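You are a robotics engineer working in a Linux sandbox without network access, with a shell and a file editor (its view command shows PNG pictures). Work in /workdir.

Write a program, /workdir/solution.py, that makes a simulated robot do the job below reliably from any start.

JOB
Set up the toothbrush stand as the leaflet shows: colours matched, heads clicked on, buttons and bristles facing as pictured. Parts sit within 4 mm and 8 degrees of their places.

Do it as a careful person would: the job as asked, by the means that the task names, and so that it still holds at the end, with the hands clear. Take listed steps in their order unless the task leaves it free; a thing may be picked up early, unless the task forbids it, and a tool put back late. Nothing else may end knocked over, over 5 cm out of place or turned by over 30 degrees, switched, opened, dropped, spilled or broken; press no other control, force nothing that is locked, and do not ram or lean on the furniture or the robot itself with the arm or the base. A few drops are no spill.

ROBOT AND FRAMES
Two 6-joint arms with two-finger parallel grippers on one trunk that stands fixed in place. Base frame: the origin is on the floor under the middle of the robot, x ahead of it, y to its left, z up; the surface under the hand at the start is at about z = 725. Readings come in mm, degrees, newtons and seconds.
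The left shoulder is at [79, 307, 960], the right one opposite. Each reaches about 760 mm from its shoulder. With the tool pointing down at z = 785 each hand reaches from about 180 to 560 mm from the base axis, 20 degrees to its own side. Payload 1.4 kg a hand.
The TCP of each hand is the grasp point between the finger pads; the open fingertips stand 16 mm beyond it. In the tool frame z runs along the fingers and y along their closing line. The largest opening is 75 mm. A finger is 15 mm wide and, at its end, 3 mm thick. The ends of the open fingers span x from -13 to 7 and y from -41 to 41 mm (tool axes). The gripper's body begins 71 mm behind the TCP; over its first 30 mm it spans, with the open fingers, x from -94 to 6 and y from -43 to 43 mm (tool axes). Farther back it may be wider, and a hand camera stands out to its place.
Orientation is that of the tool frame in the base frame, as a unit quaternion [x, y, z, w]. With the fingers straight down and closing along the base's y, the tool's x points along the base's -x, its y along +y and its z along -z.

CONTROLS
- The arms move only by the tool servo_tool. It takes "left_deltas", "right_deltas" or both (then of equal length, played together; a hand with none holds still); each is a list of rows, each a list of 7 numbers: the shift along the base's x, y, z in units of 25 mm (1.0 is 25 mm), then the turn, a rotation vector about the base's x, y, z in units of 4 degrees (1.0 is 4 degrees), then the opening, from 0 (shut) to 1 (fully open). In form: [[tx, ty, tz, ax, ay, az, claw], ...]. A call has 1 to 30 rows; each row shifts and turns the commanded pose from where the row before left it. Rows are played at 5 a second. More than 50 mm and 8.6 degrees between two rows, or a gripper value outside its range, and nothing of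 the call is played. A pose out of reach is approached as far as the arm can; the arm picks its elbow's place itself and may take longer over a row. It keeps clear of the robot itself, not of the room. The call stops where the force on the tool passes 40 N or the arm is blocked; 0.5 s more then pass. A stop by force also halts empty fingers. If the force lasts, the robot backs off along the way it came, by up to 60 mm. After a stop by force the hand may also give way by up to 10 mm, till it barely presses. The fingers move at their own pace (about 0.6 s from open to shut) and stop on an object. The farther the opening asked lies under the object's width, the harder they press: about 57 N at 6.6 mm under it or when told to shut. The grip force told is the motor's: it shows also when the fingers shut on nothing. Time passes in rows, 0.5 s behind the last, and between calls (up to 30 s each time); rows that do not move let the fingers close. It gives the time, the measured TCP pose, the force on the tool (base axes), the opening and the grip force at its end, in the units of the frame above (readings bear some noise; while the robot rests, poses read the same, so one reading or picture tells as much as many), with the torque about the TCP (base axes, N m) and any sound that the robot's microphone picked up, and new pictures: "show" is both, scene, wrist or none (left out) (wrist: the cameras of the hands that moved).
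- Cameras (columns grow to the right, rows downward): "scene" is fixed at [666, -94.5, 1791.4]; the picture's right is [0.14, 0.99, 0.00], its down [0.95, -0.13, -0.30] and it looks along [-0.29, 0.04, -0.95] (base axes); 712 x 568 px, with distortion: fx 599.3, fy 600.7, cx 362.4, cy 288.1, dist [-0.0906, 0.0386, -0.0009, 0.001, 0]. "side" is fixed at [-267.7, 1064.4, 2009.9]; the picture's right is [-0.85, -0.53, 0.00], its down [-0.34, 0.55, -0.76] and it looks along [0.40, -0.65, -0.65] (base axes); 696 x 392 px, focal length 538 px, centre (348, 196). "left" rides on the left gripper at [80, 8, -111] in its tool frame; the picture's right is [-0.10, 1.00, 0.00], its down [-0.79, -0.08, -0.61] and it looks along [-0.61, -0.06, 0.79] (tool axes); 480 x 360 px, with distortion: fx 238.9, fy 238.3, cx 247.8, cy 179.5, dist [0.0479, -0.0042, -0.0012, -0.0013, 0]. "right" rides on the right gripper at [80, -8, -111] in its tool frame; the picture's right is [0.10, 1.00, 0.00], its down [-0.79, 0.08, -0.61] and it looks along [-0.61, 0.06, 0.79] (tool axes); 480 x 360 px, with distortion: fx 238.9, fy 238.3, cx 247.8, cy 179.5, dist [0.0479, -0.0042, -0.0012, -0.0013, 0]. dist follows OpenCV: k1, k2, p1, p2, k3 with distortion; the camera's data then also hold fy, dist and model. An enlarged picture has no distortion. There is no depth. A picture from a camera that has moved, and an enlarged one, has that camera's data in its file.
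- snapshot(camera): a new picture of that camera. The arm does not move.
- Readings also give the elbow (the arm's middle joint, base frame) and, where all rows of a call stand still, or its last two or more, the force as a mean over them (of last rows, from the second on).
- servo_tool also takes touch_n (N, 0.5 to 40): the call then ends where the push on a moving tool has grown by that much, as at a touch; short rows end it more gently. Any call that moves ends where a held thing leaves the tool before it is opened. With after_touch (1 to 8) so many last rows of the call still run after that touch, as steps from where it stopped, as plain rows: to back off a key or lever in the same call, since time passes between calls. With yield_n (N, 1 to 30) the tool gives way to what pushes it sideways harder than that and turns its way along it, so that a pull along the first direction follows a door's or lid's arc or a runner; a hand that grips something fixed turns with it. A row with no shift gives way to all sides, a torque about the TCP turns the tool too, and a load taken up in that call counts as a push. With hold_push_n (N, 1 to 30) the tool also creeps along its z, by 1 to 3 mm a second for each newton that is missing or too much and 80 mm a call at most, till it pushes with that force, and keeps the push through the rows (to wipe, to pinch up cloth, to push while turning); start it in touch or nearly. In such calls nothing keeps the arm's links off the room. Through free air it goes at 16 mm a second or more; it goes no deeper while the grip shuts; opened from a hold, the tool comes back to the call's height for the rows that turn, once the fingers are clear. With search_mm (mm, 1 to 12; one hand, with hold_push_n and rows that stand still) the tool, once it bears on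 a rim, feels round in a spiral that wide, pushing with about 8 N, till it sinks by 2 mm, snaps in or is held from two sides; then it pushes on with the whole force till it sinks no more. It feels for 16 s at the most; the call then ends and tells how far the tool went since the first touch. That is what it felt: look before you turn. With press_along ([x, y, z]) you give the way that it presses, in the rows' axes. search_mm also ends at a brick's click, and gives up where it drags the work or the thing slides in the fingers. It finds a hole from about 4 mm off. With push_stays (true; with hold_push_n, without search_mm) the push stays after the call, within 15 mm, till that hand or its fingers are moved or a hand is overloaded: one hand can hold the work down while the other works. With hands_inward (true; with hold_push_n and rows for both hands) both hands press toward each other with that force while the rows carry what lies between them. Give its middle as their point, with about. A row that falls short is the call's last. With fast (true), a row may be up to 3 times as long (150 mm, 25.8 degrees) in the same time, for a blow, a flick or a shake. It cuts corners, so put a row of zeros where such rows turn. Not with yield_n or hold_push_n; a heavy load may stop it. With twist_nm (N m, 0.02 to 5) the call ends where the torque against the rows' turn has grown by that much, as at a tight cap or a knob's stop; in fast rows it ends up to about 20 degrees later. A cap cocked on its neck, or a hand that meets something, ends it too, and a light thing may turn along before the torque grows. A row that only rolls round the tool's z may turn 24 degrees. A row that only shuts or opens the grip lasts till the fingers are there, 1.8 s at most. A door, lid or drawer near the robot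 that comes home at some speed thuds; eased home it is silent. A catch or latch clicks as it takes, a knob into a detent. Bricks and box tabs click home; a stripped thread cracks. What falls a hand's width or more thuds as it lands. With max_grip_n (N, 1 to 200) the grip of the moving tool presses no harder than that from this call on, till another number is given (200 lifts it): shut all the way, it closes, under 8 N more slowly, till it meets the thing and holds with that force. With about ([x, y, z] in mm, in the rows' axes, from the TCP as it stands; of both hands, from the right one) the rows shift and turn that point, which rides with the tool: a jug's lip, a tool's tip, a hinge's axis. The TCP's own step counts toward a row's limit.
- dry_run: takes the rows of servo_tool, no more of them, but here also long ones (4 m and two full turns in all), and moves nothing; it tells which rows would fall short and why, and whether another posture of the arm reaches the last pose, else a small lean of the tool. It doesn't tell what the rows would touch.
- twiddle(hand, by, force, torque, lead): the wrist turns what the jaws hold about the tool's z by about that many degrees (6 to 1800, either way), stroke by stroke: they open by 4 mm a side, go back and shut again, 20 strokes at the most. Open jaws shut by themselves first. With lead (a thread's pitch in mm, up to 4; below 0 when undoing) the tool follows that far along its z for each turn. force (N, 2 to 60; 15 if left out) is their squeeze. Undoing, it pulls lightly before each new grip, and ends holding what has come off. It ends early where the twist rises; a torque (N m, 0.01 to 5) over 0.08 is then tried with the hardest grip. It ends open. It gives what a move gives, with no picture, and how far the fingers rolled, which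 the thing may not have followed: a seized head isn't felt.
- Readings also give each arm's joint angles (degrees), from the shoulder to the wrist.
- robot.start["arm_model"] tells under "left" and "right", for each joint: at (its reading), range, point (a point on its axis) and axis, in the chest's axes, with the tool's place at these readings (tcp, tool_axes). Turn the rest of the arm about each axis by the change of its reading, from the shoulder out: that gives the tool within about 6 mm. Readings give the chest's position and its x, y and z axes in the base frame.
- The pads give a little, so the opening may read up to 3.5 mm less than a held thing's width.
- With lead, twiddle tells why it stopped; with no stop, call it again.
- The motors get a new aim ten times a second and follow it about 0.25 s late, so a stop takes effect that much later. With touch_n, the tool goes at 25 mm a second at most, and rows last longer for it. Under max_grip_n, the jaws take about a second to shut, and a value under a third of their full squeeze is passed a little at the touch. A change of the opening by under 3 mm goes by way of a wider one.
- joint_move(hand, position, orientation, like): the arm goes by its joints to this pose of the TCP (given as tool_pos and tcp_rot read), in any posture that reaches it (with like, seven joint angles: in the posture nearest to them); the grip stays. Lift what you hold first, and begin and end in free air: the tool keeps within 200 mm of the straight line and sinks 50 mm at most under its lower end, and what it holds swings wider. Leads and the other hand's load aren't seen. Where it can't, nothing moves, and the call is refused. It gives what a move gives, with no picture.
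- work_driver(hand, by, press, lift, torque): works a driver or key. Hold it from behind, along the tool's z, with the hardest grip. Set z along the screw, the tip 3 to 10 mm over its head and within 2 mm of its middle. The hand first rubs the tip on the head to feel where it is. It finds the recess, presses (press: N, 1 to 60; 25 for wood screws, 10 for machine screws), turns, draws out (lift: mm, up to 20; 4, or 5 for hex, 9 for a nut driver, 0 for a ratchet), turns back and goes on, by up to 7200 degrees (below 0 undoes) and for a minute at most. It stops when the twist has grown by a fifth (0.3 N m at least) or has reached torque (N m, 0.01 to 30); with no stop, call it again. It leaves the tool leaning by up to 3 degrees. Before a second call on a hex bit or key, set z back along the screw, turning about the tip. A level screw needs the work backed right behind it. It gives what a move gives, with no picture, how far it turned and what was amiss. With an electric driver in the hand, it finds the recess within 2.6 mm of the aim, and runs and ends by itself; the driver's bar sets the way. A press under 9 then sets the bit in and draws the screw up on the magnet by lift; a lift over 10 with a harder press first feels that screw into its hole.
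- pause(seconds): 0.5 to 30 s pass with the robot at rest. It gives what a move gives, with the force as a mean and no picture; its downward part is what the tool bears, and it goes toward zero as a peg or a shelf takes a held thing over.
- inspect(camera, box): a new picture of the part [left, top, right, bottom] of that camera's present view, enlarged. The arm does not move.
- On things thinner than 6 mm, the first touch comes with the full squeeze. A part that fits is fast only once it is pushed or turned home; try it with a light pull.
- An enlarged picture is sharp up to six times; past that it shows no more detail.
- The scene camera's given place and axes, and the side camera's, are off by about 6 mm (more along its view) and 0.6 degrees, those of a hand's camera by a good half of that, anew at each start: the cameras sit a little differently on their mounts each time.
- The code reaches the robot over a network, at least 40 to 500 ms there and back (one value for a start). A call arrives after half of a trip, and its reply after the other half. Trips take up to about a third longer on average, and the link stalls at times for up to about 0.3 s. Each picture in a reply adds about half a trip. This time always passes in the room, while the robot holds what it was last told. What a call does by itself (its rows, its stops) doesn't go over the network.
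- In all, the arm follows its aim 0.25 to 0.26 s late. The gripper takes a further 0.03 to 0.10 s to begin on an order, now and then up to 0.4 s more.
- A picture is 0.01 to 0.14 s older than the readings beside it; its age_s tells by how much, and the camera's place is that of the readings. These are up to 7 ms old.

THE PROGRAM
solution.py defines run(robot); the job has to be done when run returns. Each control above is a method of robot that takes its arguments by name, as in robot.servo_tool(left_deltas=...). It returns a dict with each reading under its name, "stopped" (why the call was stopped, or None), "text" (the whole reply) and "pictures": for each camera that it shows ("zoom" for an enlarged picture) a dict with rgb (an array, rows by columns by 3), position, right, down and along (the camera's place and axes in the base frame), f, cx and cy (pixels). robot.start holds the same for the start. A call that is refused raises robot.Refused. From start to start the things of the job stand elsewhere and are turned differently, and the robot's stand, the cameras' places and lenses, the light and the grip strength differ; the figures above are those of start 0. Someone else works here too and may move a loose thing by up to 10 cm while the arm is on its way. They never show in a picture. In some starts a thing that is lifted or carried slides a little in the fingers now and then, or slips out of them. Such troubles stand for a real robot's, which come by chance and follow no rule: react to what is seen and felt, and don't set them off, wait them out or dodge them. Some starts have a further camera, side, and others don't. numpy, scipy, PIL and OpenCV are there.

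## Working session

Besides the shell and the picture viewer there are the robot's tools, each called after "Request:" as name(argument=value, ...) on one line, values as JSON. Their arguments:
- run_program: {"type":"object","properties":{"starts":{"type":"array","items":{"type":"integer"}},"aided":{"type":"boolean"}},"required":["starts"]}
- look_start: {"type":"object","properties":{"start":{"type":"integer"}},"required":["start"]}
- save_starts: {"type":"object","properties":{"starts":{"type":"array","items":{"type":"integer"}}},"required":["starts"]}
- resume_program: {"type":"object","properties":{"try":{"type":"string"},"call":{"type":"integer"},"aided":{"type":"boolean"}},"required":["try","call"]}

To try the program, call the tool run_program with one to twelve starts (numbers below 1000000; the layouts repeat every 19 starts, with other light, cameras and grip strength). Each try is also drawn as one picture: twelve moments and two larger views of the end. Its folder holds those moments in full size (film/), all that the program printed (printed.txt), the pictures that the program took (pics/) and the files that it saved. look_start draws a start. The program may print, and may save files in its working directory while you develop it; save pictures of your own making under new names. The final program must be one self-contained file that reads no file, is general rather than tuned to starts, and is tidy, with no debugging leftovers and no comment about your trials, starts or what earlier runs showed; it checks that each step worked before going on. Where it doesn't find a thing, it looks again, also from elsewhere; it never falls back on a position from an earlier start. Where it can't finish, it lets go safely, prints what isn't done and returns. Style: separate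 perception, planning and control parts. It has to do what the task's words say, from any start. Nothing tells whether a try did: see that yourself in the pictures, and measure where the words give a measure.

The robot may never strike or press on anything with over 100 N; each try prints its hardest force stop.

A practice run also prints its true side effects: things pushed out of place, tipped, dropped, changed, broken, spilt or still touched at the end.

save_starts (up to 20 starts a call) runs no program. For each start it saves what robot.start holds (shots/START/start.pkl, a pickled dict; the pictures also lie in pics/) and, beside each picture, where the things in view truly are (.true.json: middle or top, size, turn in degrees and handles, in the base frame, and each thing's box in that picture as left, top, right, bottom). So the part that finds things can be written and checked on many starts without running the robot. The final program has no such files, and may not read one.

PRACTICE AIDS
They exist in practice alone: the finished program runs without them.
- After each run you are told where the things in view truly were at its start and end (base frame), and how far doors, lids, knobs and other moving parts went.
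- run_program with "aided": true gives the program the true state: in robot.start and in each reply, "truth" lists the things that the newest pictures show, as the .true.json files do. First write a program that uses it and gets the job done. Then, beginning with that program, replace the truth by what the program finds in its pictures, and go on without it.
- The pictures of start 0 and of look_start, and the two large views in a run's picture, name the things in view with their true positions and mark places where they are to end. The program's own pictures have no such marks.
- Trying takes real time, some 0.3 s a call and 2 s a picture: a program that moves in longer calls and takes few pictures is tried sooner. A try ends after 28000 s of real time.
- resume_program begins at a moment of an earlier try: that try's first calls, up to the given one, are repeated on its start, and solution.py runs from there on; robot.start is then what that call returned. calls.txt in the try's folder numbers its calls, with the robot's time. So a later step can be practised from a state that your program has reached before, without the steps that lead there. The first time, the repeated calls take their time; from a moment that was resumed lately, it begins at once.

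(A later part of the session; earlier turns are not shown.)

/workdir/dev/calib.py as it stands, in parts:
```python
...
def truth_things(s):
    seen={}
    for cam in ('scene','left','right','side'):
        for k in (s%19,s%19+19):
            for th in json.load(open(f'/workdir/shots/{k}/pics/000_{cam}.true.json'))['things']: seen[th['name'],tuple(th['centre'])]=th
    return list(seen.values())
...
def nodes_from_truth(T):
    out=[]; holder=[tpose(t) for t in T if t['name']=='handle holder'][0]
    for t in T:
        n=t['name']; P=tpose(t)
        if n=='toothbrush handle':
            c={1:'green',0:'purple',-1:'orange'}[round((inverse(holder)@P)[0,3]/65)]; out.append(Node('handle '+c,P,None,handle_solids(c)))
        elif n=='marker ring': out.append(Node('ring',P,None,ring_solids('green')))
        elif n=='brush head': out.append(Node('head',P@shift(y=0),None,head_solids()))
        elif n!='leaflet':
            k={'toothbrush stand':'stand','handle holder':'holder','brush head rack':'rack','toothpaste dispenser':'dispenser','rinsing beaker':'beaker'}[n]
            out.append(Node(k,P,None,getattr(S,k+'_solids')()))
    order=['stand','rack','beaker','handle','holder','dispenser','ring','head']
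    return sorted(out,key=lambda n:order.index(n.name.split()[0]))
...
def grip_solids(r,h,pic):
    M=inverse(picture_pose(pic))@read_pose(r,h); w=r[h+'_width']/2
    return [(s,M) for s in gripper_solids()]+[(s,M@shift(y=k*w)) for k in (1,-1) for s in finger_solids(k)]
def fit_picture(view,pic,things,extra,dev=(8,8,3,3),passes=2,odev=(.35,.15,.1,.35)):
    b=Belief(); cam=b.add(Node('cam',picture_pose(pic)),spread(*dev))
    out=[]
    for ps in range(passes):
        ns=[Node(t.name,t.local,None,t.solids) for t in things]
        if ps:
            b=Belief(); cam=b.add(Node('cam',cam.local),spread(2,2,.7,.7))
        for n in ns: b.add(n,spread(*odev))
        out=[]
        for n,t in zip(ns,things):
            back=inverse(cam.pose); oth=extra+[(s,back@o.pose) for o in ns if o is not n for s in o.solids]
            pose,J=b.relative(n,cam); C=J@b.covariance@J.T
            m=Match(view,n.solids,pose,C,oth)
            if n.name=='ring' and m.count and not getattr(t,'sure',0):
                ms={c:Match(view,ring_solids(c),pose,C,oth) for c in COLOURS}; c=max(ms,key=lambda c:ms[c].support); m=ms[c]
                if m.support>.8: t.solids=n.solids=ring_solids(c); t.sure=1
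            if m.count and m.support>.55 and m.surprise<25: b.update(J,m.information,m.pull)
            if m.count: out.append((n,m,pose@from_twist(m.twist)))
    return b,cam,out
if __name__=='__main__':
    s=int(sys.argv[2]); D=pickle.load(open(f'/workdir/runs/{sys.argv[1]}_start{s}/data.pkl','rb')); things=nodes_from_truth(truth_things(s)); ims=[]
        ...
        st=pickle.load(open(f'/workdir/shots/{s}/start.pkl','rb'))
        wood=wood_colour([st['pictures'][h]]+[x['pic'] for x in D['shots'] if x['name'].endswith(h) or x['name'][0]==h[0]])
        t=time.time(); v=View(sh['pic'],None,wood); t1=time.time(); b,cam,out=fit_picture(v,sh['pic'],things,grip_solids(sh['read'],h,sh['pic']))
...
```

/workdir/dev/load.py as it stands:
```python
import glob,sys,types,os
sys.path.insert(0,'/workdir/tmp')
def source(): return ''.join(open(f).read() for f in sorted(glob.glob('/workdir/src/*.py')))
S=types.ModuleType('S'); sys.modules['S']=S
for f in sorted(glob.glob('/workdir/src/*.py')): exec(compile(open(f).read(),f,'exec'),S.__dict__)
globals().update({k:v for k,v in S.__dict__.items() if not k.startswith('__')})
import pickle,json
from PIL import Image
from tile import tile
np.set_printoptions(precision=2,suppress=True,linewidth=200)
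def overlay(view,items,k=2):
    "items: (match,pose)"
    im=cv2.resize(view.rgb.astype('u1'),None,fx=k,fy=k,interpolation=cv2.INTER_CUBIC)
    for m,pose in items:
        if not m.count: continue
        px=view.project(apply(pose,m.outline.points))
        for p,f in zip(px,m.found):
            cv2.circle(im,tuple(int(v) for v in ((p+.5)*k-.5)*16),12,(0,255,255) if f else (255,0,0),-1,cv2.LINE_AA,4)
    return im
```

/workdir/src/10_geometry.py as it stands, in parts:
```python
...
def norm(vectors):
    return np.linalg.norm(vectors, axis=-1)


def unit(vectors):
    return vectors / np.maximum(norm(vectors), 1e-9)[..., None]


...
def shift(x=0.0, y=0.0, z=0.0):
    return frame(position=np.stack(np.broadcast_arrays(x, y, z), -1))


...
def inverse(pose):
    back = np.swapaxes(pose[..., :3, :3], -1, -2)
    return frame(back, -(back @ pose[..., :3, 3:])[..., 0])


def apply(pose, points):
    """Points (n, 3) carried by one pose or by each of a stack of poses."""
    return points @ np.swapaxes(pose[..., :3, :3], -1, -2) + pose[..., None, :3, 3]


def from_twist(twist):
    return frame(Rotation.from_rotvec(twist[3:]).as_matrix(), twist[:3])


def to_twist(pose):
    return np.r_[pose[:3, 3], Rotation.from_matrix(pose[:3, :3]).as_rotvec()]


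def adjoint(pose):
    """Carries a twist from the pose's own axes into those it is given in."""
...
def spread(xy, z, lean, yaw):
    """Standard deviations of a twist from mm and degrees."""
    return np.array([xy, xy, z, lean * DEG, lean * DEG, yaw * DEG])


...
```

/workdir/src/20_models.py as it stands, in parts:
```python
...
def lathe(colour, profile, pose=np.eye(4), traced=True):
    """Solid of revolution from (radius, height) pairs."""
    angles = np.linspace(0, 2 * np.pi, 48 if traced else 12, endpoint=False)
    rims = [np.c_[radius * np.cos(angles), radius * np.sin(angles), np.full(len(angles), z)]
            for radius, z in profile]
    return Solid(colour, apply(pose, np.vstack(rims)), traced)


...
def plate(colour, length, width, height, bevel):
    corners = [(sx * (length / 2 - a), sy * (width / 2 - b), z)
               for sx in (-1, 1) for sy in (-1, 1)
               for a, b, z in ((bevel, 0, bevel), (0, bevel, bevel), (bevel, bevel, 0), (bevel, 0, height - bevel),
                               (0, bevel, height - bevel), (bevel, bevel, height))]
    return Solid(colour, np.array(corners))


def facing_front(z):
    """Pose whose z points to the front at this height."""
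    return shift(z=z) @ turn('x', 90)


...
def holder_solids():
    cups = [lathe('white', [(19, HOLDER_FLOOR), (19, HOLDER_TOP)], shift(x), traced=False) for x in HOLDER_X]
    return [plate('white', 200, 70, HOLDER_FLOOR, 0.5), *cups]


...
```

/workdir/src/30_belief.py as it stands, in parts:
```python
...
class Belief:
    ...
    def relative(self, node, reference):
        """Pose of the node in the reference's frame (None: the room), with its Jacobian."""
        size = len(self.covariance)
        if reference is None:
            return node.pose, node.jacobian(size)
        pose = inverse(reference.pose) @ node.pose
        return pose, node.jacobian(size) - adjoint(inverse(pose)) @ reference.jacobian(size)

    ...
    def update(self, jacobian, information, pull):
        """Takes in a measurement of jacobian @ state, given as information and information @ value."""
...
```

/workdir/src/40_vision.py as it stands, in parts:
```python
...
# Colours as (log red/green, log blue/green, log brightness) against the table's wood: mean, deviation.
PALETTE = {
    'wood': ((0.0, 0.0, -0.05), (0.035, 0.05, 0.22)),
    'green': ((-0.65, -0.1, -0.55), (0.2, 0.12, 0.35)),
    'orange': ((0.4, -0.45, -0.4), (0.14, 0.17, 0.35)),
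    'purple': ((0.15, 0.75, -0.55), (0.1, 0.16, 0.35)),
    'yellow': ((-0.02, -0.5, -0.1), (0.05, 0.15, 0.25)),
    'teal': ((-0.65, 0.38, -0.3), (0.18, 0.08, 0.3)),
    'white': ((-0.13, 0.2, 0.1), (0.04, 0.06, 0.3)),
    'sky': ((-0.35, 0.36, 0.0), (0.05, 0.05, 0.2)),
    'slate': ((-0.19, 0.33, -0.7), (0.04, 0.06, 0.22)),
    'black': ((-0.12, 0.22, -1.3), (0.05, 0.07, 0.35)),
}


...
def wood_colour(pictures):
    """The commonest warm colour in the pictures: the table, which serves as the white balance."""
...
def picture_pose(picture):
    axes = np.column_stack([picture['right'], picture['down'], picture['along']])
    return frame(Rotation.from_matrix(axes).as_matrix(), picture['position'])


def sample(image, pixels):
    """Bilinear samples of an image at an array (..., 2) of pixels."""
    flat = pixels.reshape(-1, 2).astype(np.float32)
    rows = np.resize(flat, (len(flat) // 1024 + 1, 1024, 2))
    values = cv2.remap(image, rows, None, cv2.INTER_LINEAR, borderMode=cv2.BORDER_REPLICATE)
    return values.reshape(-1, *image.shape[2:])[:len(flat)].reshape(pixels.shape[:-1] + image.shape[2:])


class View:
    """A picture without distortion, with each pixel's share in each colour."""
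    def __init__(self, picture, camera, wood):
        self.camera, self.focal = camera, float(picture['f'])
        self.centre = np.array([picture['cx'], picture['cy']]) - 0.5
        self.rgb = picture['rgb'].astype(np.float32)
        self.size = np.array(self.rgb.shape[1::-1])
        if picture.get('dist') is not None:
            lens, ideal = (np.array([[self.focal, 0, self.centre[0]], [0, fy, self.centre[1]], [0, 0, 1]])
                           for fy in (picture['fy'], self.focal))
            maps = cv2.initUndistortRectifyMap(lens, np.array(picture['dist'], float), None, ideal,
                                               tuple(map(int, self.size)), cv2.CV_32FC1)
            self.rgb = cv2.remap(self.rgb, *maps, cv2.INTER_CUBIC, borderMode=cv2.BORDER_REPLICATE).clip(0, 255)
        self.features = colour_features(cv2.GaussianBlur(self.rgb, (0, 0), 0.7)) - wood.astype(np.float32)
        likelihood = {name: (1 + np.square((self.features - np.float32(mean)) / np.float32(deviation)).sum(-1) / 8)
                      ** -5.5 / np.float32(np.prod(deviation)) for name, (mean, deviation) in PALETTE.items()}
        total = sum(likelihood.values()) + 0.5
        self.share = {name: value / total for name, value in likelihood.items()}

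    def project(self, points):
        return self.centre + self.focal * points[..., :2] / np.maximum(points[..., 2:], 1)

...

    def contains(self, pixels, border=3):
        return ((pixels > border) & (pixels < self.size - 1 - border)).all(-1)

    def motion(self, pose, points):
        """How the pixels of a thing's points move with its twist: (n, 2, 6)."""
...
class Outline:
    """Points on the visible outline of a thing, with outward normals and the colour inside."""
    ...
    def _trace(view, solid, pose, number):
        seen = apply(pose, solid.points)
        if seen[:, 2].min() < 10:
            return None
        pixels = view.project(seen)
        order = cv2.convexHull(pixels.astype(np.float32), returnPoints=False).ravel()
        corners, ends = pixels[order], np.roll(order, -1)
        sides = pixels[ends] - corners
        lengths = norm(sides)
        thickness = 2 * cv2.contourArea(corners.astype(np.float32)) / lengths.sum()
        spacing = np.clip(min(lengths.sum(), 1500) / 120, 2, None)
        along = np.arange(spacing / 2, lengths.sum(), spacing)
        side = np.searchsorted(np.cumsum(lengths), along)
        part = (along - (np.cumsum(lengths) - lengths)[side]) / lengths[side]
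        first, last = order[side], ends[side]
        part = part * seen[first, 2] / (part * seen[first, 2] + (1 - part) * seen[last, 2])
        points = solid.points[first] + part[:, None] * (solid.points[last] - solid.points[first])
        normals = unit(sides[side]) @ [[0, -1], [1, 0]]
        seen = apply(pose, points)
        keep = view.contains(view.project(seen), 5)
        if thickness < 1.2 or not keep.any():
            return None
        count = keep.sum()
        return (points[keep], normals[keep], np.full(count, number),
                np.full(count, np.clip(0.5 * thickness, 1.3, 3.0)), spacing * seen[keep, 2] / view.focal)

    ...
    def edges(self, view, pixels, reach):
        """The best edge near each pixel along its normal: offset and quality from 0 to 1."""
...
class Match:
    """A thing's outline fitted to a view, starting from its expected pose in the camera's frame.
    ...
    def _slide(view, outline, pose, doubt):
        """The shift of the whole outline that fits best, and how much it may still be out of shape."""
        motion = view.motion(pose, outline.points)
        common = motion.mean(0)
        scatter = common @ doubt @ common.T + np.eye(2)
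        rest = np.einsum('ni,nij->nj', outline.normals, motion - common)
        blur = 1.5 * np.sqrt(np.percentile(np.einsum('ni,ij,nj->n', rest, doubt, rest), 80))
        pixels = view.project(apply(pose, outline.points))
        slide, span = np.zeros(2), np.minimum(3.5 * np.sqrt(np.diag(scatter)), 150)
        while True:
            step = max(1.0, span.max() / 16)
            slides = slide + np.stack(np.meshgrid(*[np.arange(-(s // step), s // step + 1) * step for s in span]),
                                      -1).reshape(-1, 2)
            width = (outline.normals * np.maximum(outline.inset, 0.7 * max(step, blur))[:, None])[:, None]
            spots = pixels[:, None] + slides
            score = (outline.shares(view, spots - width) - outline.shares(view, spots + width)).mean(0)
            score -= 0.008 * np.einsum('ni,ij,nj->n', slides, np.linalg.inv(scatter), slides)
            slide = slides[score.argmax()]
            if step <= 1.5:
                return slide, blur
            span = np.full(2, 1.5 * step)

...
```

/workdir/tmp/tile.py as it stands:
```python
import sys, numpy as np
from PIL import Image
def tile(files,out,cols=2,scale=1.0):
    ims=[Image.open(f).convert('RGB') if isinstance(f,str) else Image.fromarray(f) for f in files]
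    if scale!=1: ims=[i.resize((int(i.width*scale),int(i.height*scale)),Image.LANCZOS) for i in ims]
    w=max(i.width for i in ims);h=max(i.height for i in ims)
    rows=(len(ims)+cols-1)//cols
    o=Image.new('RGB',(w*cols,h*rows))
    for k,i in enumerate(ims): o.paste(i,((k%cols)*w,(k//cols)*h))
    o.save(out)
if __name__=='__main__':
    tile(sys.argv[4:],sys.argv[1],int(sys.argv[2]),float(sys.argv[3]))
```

View /workdir/tmp/a.png

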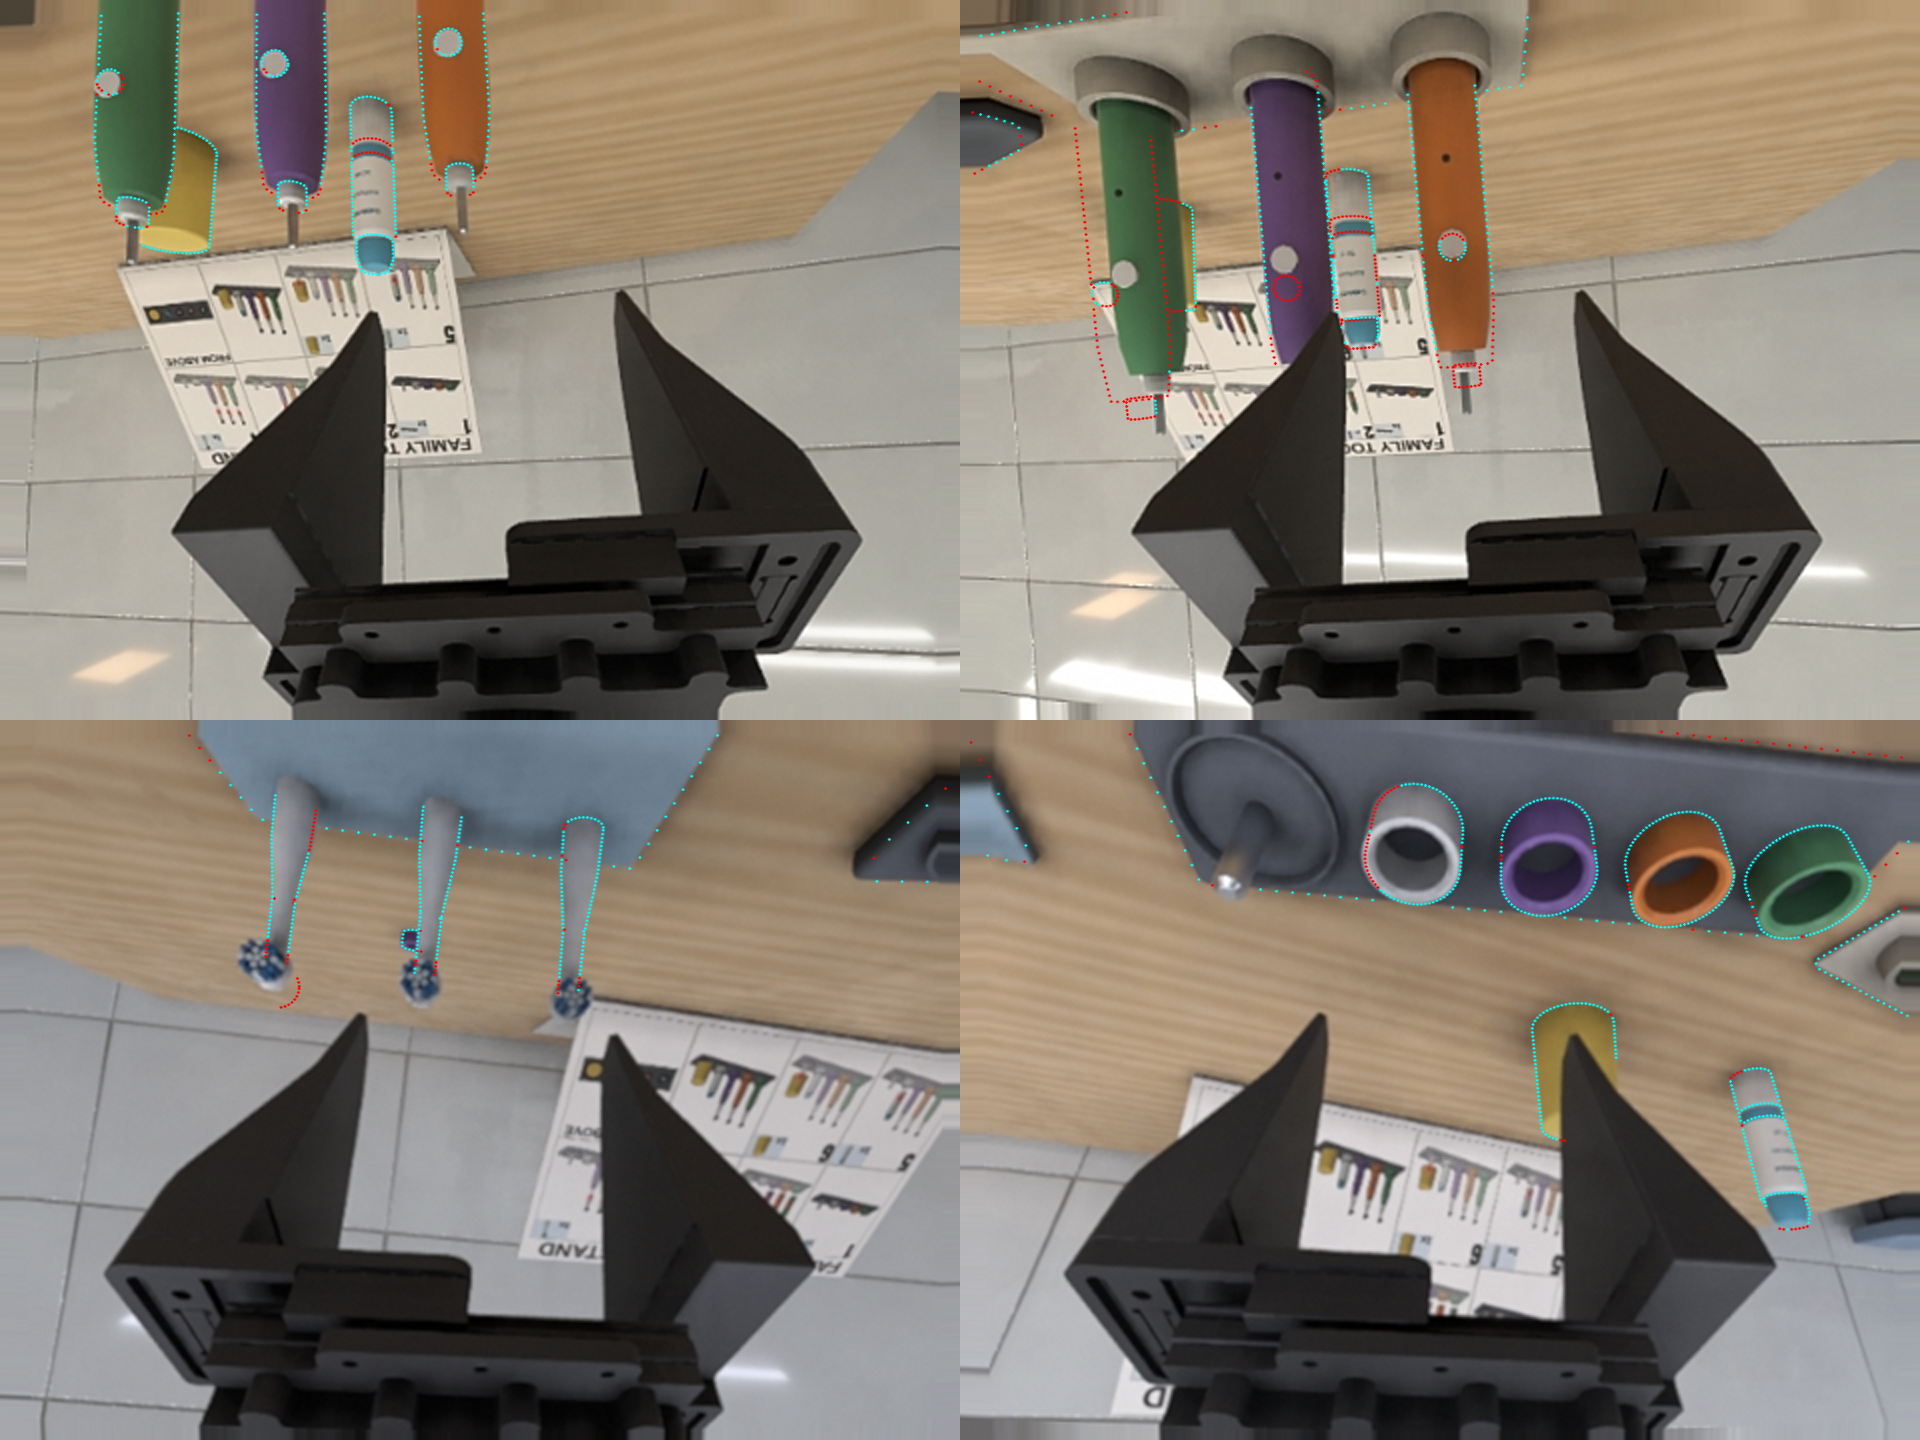

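```bash
cd /workdir; python3 - <<'E'
import re
p='src/40_vision.py'; s=open(p).read()
s=s.replace("""        self.size = np.array(self.rgb.shape[1::-1])
""","""        self.size = np.array(self.rgb.shape[1::-1])
        valid = np.ones(self.rgb.shape[:2], np.float32)
""")
s=s.replace("""borderMode=cv2.BORDER_REPLICATE).clip(0, 255)
""","""borderMode=cv2.BORDER_REPLICATE).clip(0, 255)
            valid = cv2.remap(valid, *maps, cv2.INTER_NEAREST)
        self.inland = cv2.erode(valid, np.ones((9, 9), np.uint8), borderValue=0)
""")
s=s.replace("""    def contains(self, pixels, border=3):
        return ((pixels > border) & (pixels < self.size - 1 - border)).all(-1)
""","""    def contains(self, pixels):
        return sample(self.inland, pixels.clip(-1, 2000)) > 0.5
""")
s=s.replace("view.contains(view.project(seen), 5)","view.contains(view.project(seen))")
s=s.replace("""        self.share = {name: value / total for name, value in likelihood.items()}
""","""        self.share = {name: value / total for name, value in likelihood.items()}
        self.share['bristle'] = self.share['blue'] + self.share['white']
""")
s=s.replace("""    'white': (""","""    'blue': ((-0.7, 0.6, -0.75), (0.2, 0.1, 0.3)),
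    'white': (""")
open(p,'w').write(s)
p='dev/calib.py'; s=open(p).read()
s=s.replace("""        for n,t in zip(ns,things):
""","""        back=inverse(cam.pose)
        cnt=[len(Outline(view,n.solids,back@n.pose,extra))*(.3 if n.name in('head','holder','ring') else 1) for n in ns]
        for i in np.argsort(cnt)[::-1]:
            n,t=ns[i],things[i]
            if not cnt[i]: continue
""")
open(p,'w').write(s)
E
cat > dev/shape.py <<'E'
from calib import *
P0=dict(sf=12.,sb=1.5,sx0=-115.,sx1=-61.,sx2=-7.,sx3=47.,sy=0.,sr=18.75,sr3=18.75,st=35.,hf=6.,rf=8.,
 h0=12.6,h1=13.,h2=13.2,h3=12.9,h4=12.3,h5=11.7,h6=9.1,hs=123.,nr=4.7,nz=131.,br=4.8,bz=80.,by=14.,
 rr=9.,rh=8.,e0=6.7,e1=6.5,e2=5.9,e3=3.8,e4=3.2,ez=34.,dr=6.5,dz=64.5,db=-3.,df=2.,tf=12.,tr=6.3,ey=0.,
 pr=14.,p1=30.,p2=40.,p3=96.,p4=100.,p5=12.6,cr=12.,cz=107.,ct=9.,k0=28.,k1=24.)
def models(p):
    g=types.SimpleNamespace(**p); M={}
    M['stand']=[plate('slate',305,80,g.sf,g.sb)]+[lathe(c,[(r,g.sf),(r,g.st)],shift(x,g.sy)) for c,x,r in zip(SOCKET_X,(g.sx0,g.sx1,g.sx2,g.sx3),(g.sr,g.sr,g.sr,g.sr3))]+[lathe('steel',[(6,12),(6,60)],shift(110),False)]
    M['holder']=[plate('white',200,70,g.hf,.5)]+holder_solids()[1:]
    M['rack']=[plate('sky',150,100,g.rf,.5)]
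    for c in COLOURS:
        M['handle '+c]=[lathe(c,[(g.h0,0),(g.h1,35),(g.h2,70),(g.h3,90),(g.h4,104),(g.h5,111),(g.h6,g.hs)]),lathe('white',[(g.nr,g.hs),(g.nr,g.nz)]),lathe('steel',[(2,g.nz),(2,148)],traced=False),lathe('white',[(g.br,g.by-1.5),(g.br,g.by)],facing_front(g.bz))]
        M['ring '+c]=[lathe(c,[(g.rr,0),(g.rr,g.rh)])]
    E=shift(y=g.ey)
    M['head']=[lathe('white',[(g.e0,0),(g.e1,10),(g.e2,20),(g.e3,g.ez)],E),lathe('white',[(g.e3,g.ez),(g.e4,60)],E),lathe('white',[(g.dr,g.db),(g.dr,g.df)],E@facing_front(g.dz)),lathe('bristle',[(g.tr,g.df),(g.tr,g.tf)],E@facing_front(g.dz))]
    M['dispenser']=[lathe('white',[(g.pr,0),(g.pr,g.p1)]),lathe('teal',[(g.pr,g.p1),(g.pr,g.p2)]),lathe('white',[(g.pr,g.p2),(g.pr,g.p3),(g.p5,g.p4)]),lathe('teal',[(g.cr,g.p4),(g.cr,g.cz),(g.ct,116)])]
    M['beaker']=[lathe('yellow',[(g.k0,0),(g.k1,76)])]
    return M
def key(n): return 'ring '+n.solids[0].colour if n.name=='ring' else n.name
def signed(view,solid,pose,px):
    uv=view.project(apply(pose,solid.points)); h=uv[cv2.convexHull(uv.astype('f4'),returnPoints=False).ravel()]
    e=np.roll(h,-1,0)-h; k=norm(e)>1e-3; n=unit(e[k])@[[0,-1],[1,0]]
    return (px@n.T-(h[k]*n).sum(1)).max(1)
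def groups():
    "yield (start, things, wood, hand, [shots sharing a pose])"
    D=pickle.load(open('/workdir/runs/005_start0/data.pkl','rb')); st=pickle.load(open('/workdir/shots/0/start.pkl','rb')); T=nodes_from_truth(truth_things(0))
    for base in ('l1','l2','l3','r1','r2','r3','r4'):
        h='left' if base[0]=='l' else 'right'; wood=wood_colour([st['pictures'][h]]+[x['pic'] for x in D['shots'] if x['name'][0]==h[0]])
        yield 0,T,wood,h,[x for x in D['shots'] if x['name'].startswith(base)]
    for s in STARTS:
        D=pickle.load(open(f'/workdir/runs/008_start{s}/data.pkl','rb')); T=nodes_from_truth(truth_things(s))
        for h in HANDS:
            L=[x for x in D['shots'] if x['name'].endswith(h)]; wood=wood_colour([x['pic'] for x in L])
            for x in L: yield s,T,wood,h,[x]
STARTS=(0,1,2,3,4,5,6,7,8,9,13,14)
if __name__=='__main__':
    f='/workdir/dev/shape.json'; p=dict(P0); p.update(json.load(open(f)) if os.path.exists(f) else {}); K=list(p); M=models(p)
    Md=[models({**p,k:p[k]+.05}) for k in K]; nk=len(K)
    A=np.zeros((nk,nk)); B=np.zeros(nk); poses=[]; cols={}
    for s,T,wood,h,L in groups():
        for t in T: t.solids=M[key(t)]
        extra=grip_solids(L[0]['read'],h,L[0]['pic']); v=View(L[0]['pic'],None,wood)
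        b,cam,out=fit_picture(v,L[0]['pic'],T,extra)
        good=sum(m.count for n,m,_ in out if m.support>.6); bad=sum(m.count for n,m,_ in out if m.support<=.6)
        if good<150 or bad>.3*good: print('skip',s,L[0]['name'],good,bad); continue
        obs=[(v,n,m,po) for n,m,po in out]
        for z in L[1:]:
            vz=View(z['pic'],None,wood)
            for n in b.nodes[1:]:
                po,J=b.relative(n,cam); m=Match(vz,n.solids,po,J@b.covariance@J.T+np.diag(spread(.5,.5,.2,1)**2),extra+[(x,inverse(cam.pose)@o.pose) for o in b.nodes[1:] if o is not n for x in o.solids])
                if m.count: obs.append((vz,n,m,po@from_twist(m.twist)))
        poses.append((s,h,L[0]['name'],picture_pose(L[0]['pic']),cam.pose,b.covariance[:6,:6],L[0]['read']))
        ns=b.nodes[1:]; N=nk+6+6*len(ns)+len(L); H=np.zeros((N,N)); g=np.zeros(N); views={}
        for i,(n,t) in enumerate(zip(ns,T)):
            sl=nk+6+6*i+np.arange(6); w=1/spread(.35,.15,.1,.35)**2; H[sl,sl]+=w; g[sl]-=w*to_twist(inverse(t.local)@n.local)
        H[range(N-len(L),N),range(N-len(L),N)]+=1/.3**2; H[range(nk,nk+6),range(nk,nk+6)]+=1e-4
        for vv,n,m,po in obs:
            if m.support<.55: continue
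            o=m.outline; px=vv.project(apply(po,o.points)); off,q=o.edges(vv,px,3.); e=px+off[:,None]*o.normals
            for c in set(o.colours):
                k=(o.colours==c)&m.found&(o.inset>2.4)
                cols.setdefault(c,[]).append(sample(vv.features,(px-o.normals*o.inset[:,None])[k]))
            po=inverse(cam.pose)@n.pose; sol=M[key(n)]; r=np.zeros(len(e)); J=np.zeros((len(e),N))
            for j in set(o.owner):
                k=o.owner==j; r[k]=signed(vv,sol[j],po,e[k])
                for a in range(nk):
                    s2=Md[a][key(n)][j]
                    if s2.points.shape!=sol[j].points.shape or np.abs(s2.points-sol[j].points).max()>1e-6: J[k,a]=(r[k]-signed(vv,s2,po,e[k]))/.05
            rows=np.einsum('ni,nij->nj',o.normals,vv.motion(po,o.points)); i=ns.index(n)
            J[:,nk+6+6*i:nk+12+6*i]=rows; J[:,nk:nk+6]=-rows@adjoint(inverse(po)); J[:,N-len(L)+views.setdefault(id(vv),len(views))]=1
            noise=np.hypot(.3,.08*vv.focal/apply(po,o.points)[:,2]); w=q*np.minimum(o.pitch/4,1)/noise**2/(1+(off/np.maximum(1.5,3*noise))**2)*(1 if len(L)>1 else .15)
            sc=(1 if len(L)>1 else .15); w=w/sc
            H+=J.T*w@J; g+=J.T*w@r
        X=np.linalg.solve(H[nk:,nk:],np.c_[H[nk:,:nk],g[nk:]]); sc=(1 if len(L)>1 else .15)
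        A+=sc*(H[:nk,:nk]-H[:nk,nk:]@X[:,:nk]); B+=sc*(g[:nk]-H[:nk,nk:]@X[:,nk])
    C=np.linalg.inv(A+np.eye(nk)/1.**2); d=C@B
    print(' '.join(f'{k}={p[k]+x:.2f}({x:+.2f}±{e:.2f})' for k,x,e in zip(K,d,np.sqrt(np.diag(C)))))
    json.dump({k:p[k]+x for k,x in zip(K,d)},open(f,'w')); pickle.dump(poses,open('/workdir/tmp/poses.pkl','wb'))
    for c,x in cols.items():
        x=np.vstack(x)
        if len(x): print(c,len(x),np.median(x,0),np.percentile(x,5,0),np.percentile(x,95,0))
E
time python3 dev/shape.py
```

```text
skip 0 r2 171 67
skip 0 p7_left 30 0
skip 0 p1_right 288 110
skip 0 p3_right 107 163
skip 0 p5_right 198 192
skip 1 p1_right 431 164
skip 1 p3_right 229 159
skip 2 p7_left 125 0
skip 2 p1_right 319 150
skip 2 p5_right 222 152
skip 3 p6_left 77 119
skip 3 p7_left 115 0
skip 3 p6_right 130 0
skip 4 p7_left 103 89
skip 6 p7_left 48 0
skip 6 p6_right 46 0
skip 7 p7_left 172 141
skip 7 p1_right 428 146
skip 7 p5_right 418 152
skip 8 p6_left 261 317
skip 8 p7_left 375 155
skip 8 p1_right 388 222
skip 9 p1_right 248 89
skip 13 p5_left 290 113
skip 13 p5_right 336 103
skip 14 p1_right 372 148
skip 14 p2_right 585 185
sf=12.54(+0.54±0.07) sb=1.78(+0.28±0.06) sx0=-117.13(-2.13±0.05) sx1=-62.38(-1.38±0.05) sx2=-7.47(-0.47±0.05) sx3=47.52(+0.52±0.05) sy=0.01(+0.01±0.03) sr=19.02(+0.27±0.02) sr3=19.53(+0.78±0.02) st=35.07(+0.07±0.06) hf=4.51(-1.49±0.10) rf=5.98(-2.02±0.10) h0=14.09(+1.49±0.07) h1=13.46(+0.46±0.03) h2=13.53(+0.33±0.02) h3=13.55(+0.65±0.03) h4=12.74(+0.44±0.03) h5=12.07(+0.37±0.03) h6=9.52(+0.42±0.04) hs=123.86(+0.86±0.06) nr=5.13(+0.43±0.03) nz=132.50(+1.50±0.07) br=5.39(+0.59±0.03) bz=82.66(+2.66±0.09) by=14.72(+0.72±0.05) rr=9.47(+0.47±0.03) rh=6.52(-1.48±0.11) e0=7.16(+0.46±0.05) e1=6.85(+0.35±0.04) e2=6.70(+0.80±0.04) e3=4.18(+0.38±0.03) e4=3.38(+0.18±0.05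) ez=33.00(-1.00±0.17) dr=5.97(-0.53±0.08) dz=64.57(+0.07±0.09) db=-2.72(+0.28±0.11) df=0.75(-1.25±0.10) tf=12.78(+0.78±0.12) tr=6.44(+0.14±0.04) ey=1.43(+1.43±0.08) pr=14.24(+0.24±0.02) p1=32.07(+2.07±0.07) p2=42.07(+2.07±0.06) p3=95.11(-0.89±0.62) p4=98.25(-1.75±0.07) p5=11.45(-1.15±0.46) cr=12.13(+0.13±0.04) cz=107.07(+0.07±0.22) ct=9.34(+0.34±0.06) k0=28.52(+0.52±0.04) k1=23.91(-0.09±0.04)
teal 3908 [-0.59  0.35 -0.26] [-0.65  0.27 -0.44] [-0.38  0.38 -0.02]
white 24099 [-0.12  0.19  0.05] [-0.18  0.14 -0.37] [-0.09  0.25  0.25]
green 10728 [-0.51 -0.08 -0.57] [-0.59 -0.14 -1.06] [-0.37  0.   -0.26]
purple 11254 [ 0.09  0.63 -0.55] [ 0.02  0.47 -1.04] [ 0.14  0.71 -0.22]
orange 10537 [ 0.34 -0.31 -0.54] [ 0.25 -0.41 -1.07] [ 0.39 -0.12 -0.21]
yellow 8726 [ 0.01 -0.41 -0.21] [-0.04 -0.46 -0.66] [ 0.04 -0.32  0.14]
bristle 830 [-0.22  0.3  -0.09] [-0.41  0.22 -0.5 ] [-0.15  0.45  0.22]
sky 6996 [-0.27  0.3   0.04] [-0.29  0.26 -0.18] [-0.22  0.31  0.18]
slate 13376 [-0.16  0.26 -0.61] [-0.18  0.2  -1.  ] [-0.11  0.29 -0.36]
real	4m8.833s
user	4m14.561s
sys	0m1.546s
```

```bash
cd /workdir; python3 - <<'E'
import re
p='src/40_vision.py'; s=open(p).read()
a=s.index("PALETTE = {"); b=s.index("}\n",a)
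s=s[:a]+"""PALETTE = {
    'wood': ((0.005, -0.005, -0.06), (0.03, 0.04, 0.2)),
    'green': ((-0.52, -0.08, -0.6), (0.12, 0.08, 0.33)),
    'orange': ((0.34, -0.31, -0.55), (0.08, 0.11, 0.33)),
    'purple': ((0.09, 0.63, -0.6), (0.06, 0.11, 0.33)),
    'yellow': ((0.0, -0.41, -0.2), (0.04, 0.08, 0.28)),
    'teal': ((-0.59, 0.35, -0.26), (0.1, 0.045, 0.22)),
    'blue': ((-0.5, 0.55, -0.6), (0.13, 0.08, 0.28)),
    'white': ((-0.12, 0.19, 0.05), (0.035, 0.045, 0.27)),
    'sky': ((-0.275, 0.3, 0.02), (0.03, 0.03, 0.17)),
    'slate': ((-0.16, 0.26, -0.62), (0.028, 0.04, 0.22)),
    'black': ((-0.1, 0.18, -1.25), (0.04, 0.06, 0.33)),
"""+s[b:]
open(p,'w').write(s)
import json
f='dev/shape.json'; p=json.load(open(f)); p.update(sx0=-117.5,sx1=-62.5,sx2=-7.5,sx3=47.5,h0=13.5,h1=13.5,h2=13.5,h3=13.5,rh=7.5,rr=9.2,ey=2.5); json.dump(p,open(f,'w'))
s=open('dev/load.py').read(); open('dev/load.py','w').write("import os; os.environ['OMP_NUM_THREADS']=os.environ['OPENBLAS_NUM_THREADS']='1'\n"+s)
E
cat >> dev/load.py <<'E'
SHOW=dict(wood=(200,160,110),green=(0,200,0),orange=(255,100,0),purple=(160,0,220),yellow=(255,255,0),teal=(0,160,160),blue=(0,0,255),white=(255,255,255),sky=(130,200,255),slate=(80,80,120),black=(20,20,20))
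def classes(v): return (sum(v.share[c][...,None]*np.float32(k) for c,k in SHOW.items())+(1-sum(v.share[c] for c in SHOW))[...,None]*np.float32((255,0,130))).astype('u1')
E
(time python3 dev/shape.py > tmp/shape.txt 2>&1 &) ; cat > tmp/q.py <<'E'
import sys; sys.path.insert(0,'dev')
from calib import *
ims=[]
for s,n in ((0,'p3_right'),(1,'p1_right'),(8,'p6_left'),(13,'p5_right'),(2,'p0_scene'),(9,'p0_scene')):
    D=pickle.load(open(f'runs/008_start{s}/data.pkl','rb')); h=n.split('_')[1]
    v=View([x for x in D['shots'] if x['name']==n][0]['pic'],None,wood_colour([x['pic'] for x in D['shots'] if x['name'].endswith(h)]))
    o=(100,100) if h=='scene' else (0,0)
    ims+=[i[o[0]:o[0]+360,o[1]:o[1]+480] for i in (v.rgb.astype('u1'),classes(v))]
tile(ims,'tmp/a.png',4)
E
python3 tmp/q.py
```

```text
(no output)
```

View /workdir/tmp/a.png

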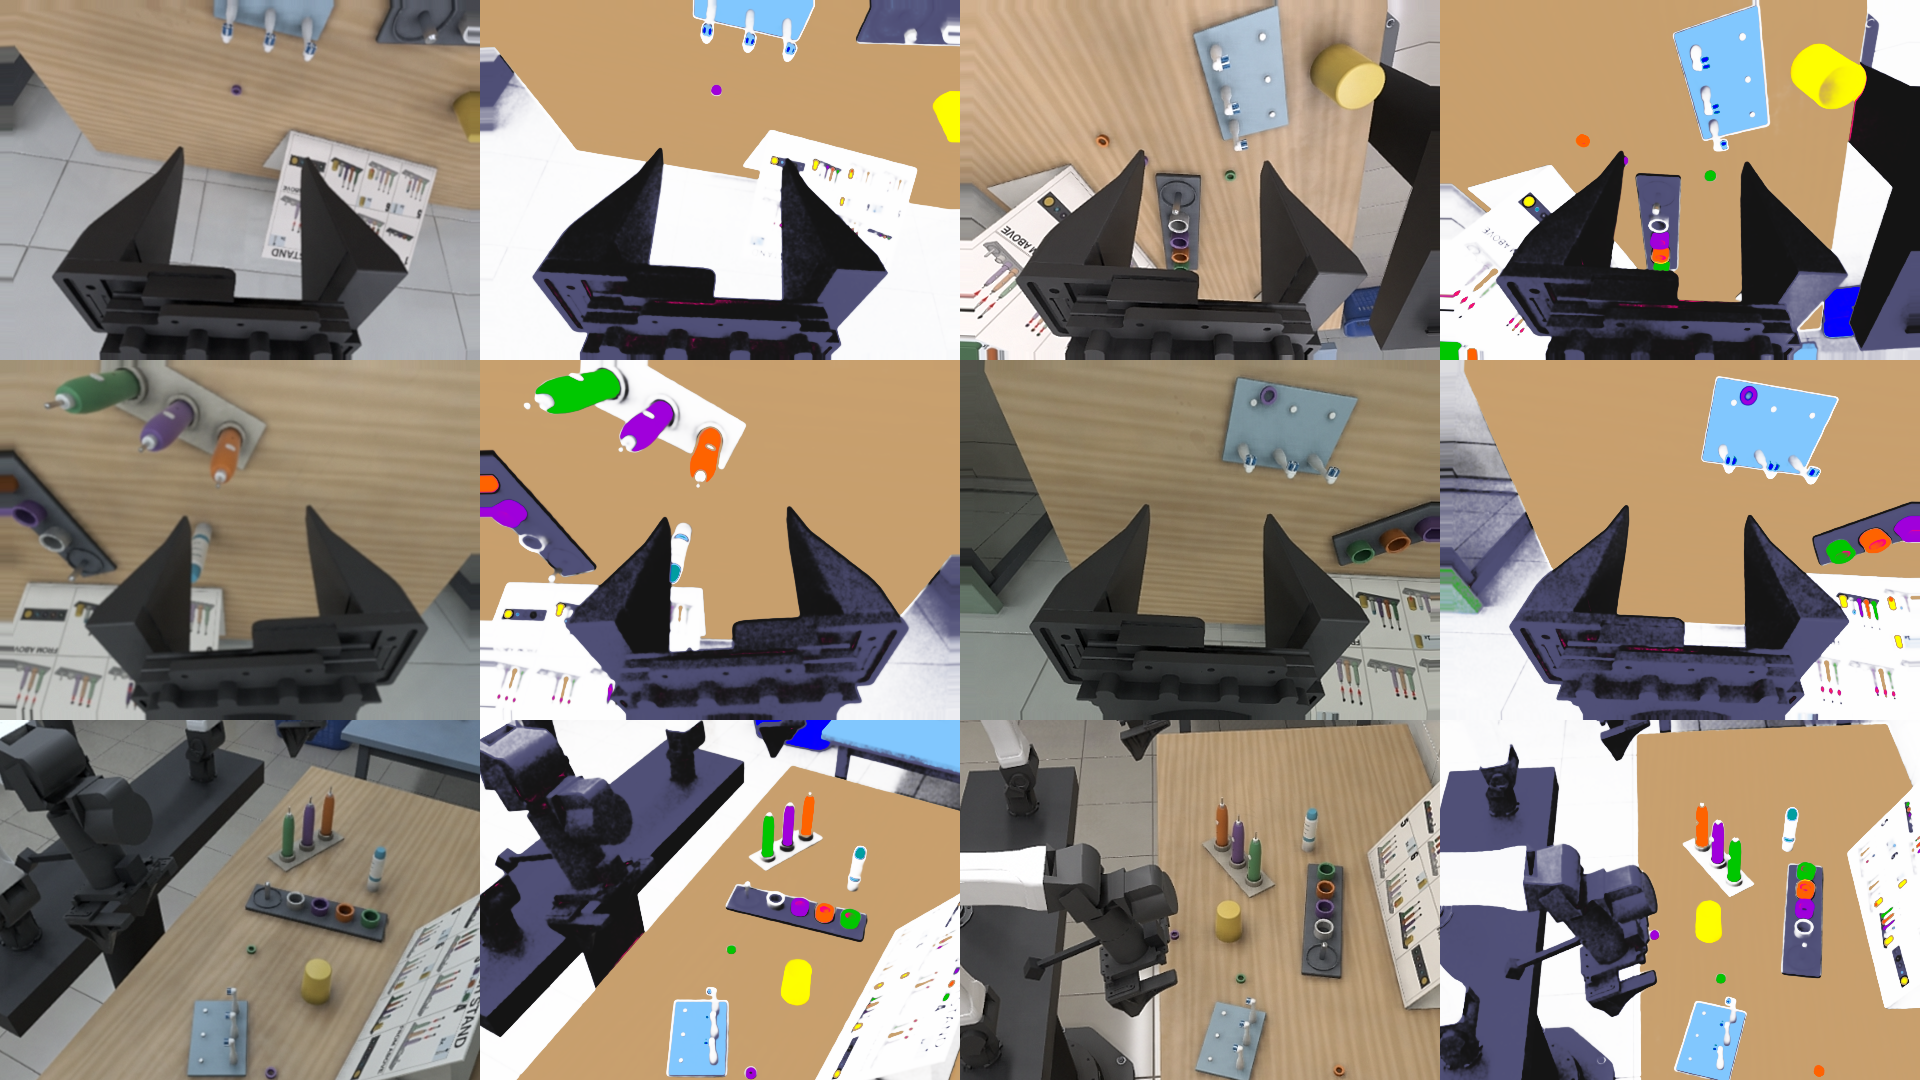

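```bash
cd /workdir; sleep 150; cat tmp/shape.txt | grep -v '^[a-z]* [0-9]* \['
```

```text
(no output)
```

```bash
cd /workdir; pgrep -af shape.py; cat tmp/shape.txt
```

```text
skip 0 r2 176 75
skip 0 p7_left 31 0
skip 0 p1_right 283 103
skip 0 p5_right 275 115
skip 2 p7_left 125 0
skip 3 p6_left 83 118
skip 3 p7_left 115 0
skip 3 p6_right 140 0
skip 4 p5_left 221 90
skip 6 p7_left 47 0
skip 6 p6_right 45 0
skip 7 p7_left 179 158
skip 8 p6_left 409 136
skip 8 p1_right 450 155
skip 13 p5_left 291 119
skip 14 p5_right 514 163
sf=12.66(+0.12±0.06) sb=1.95(+0.17±0.06) sx0=-117.45(+0.05±0.05) sx1=-62.49(+0.01±0.04) sx2=-7.43(+0.07±0.05) sx3=47.64(+0.14±0.05) sy=-0.07(-0.08±0.02) sr=19.04(+0.01±0.02) sr3=19.58(+0.05±0.02) st=35.12(+0.05±0.05) hf=3.72(-0.79±0.09) rf=6.01(+0.04±0.09) h0=14.31(+0.81±0.06) h1=12.94(-0.56±0.05) h2=13.51(+0.01±0.03) h3=13.54(+0.04±0.02) h4=12.69(-0.05±0.03) h5=11.94(-0.12±0.03) h6=9.34(-0.18±0.03) hs=122.27(-1.59±0.09) nr=5.02(-0.11±0.02) nz=130.02(-2.48±0.12) br=5.21(-0.19±0.02) bz=81.50(-1.16±0.11) by=14.55(-0.17±0.05) rr=9.49(+0.29±0.03) rh=6.23(-1.27±0.10) e0=7.00(-0.16±0.04) e1=6.85(+0.00±1.00) e2=6.68(-0.02±0.03) e3=4.17(-0.01±0.03) e4=3.28(-0.10±0.05) ez=32.71(-0.28±0.13) dr=5.76(-0.21±0.12) dz=64.64(+0.07±0.09) db=-2.58(+0.15±0.11) df=-0.24(-1.00±0.09) tf=12.78(+0.01±0.10) tr=6.26(-0.18±0.03) ey=2.24(-0.26±0.08) pr=14.31(+0.07±0.02) p1=32.83(+0.75±0.05) p2=42.74(+0.67±0.05) p3=95.08(-0.03±0.24) p4=97.93(-0.33±0.05) p5=10.20(-1.25±0.45) cr=12.20(+0.07±0.03) cz=107.33(+0.26±0.19) ct=9.27(-0.07±0.05) k0=28.51(-0.01±0.04) k1=23.85(-0.05±0.03)
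white 26570 [-0.12  0.19  0.05] [-0.18  0.14 -0.33] [-0.09  0.25  0.25]
teal 4685 [-0.58  0.35 -0.27] [-0.64  0.27 -0.45] [-0.37  0.37 -0.02]
green 11174 [-0.51 -0.08 -0.58] [-0.59 -0.14 -1.05] [-0.37 -0.01 -0.27]
purple 11616 [ 0.08  0.63 -0.55] [ 0.02  0.46 -1.05] [ 0.14  0.71 -0.23]
orange 10887 [ 0.34 -0.3  -0.54] [ 0.25 -0.4  -1.07] [ 0.39 -0.14 -0.22]
yellow 9323 [ 0.01 -0.41 -0.22] [-0.04 -0.46 -0.68] [ 0.04 -0.32  0.14]
bristle 1705 [-0.18  0.27  0.09] [-0.51  0.21 -0.51] [-0.14  0.51  0.43]
sky 8230 [-0.27  0.3   0.04] [-0.29  0.27 -0.2 ] [-0.23  0.31  0.17]
slate 14113 [-0.16  0.26 -0.6 ] [-0.19  0.21 -0.98] [-0.12  0.29 -0.35]
```

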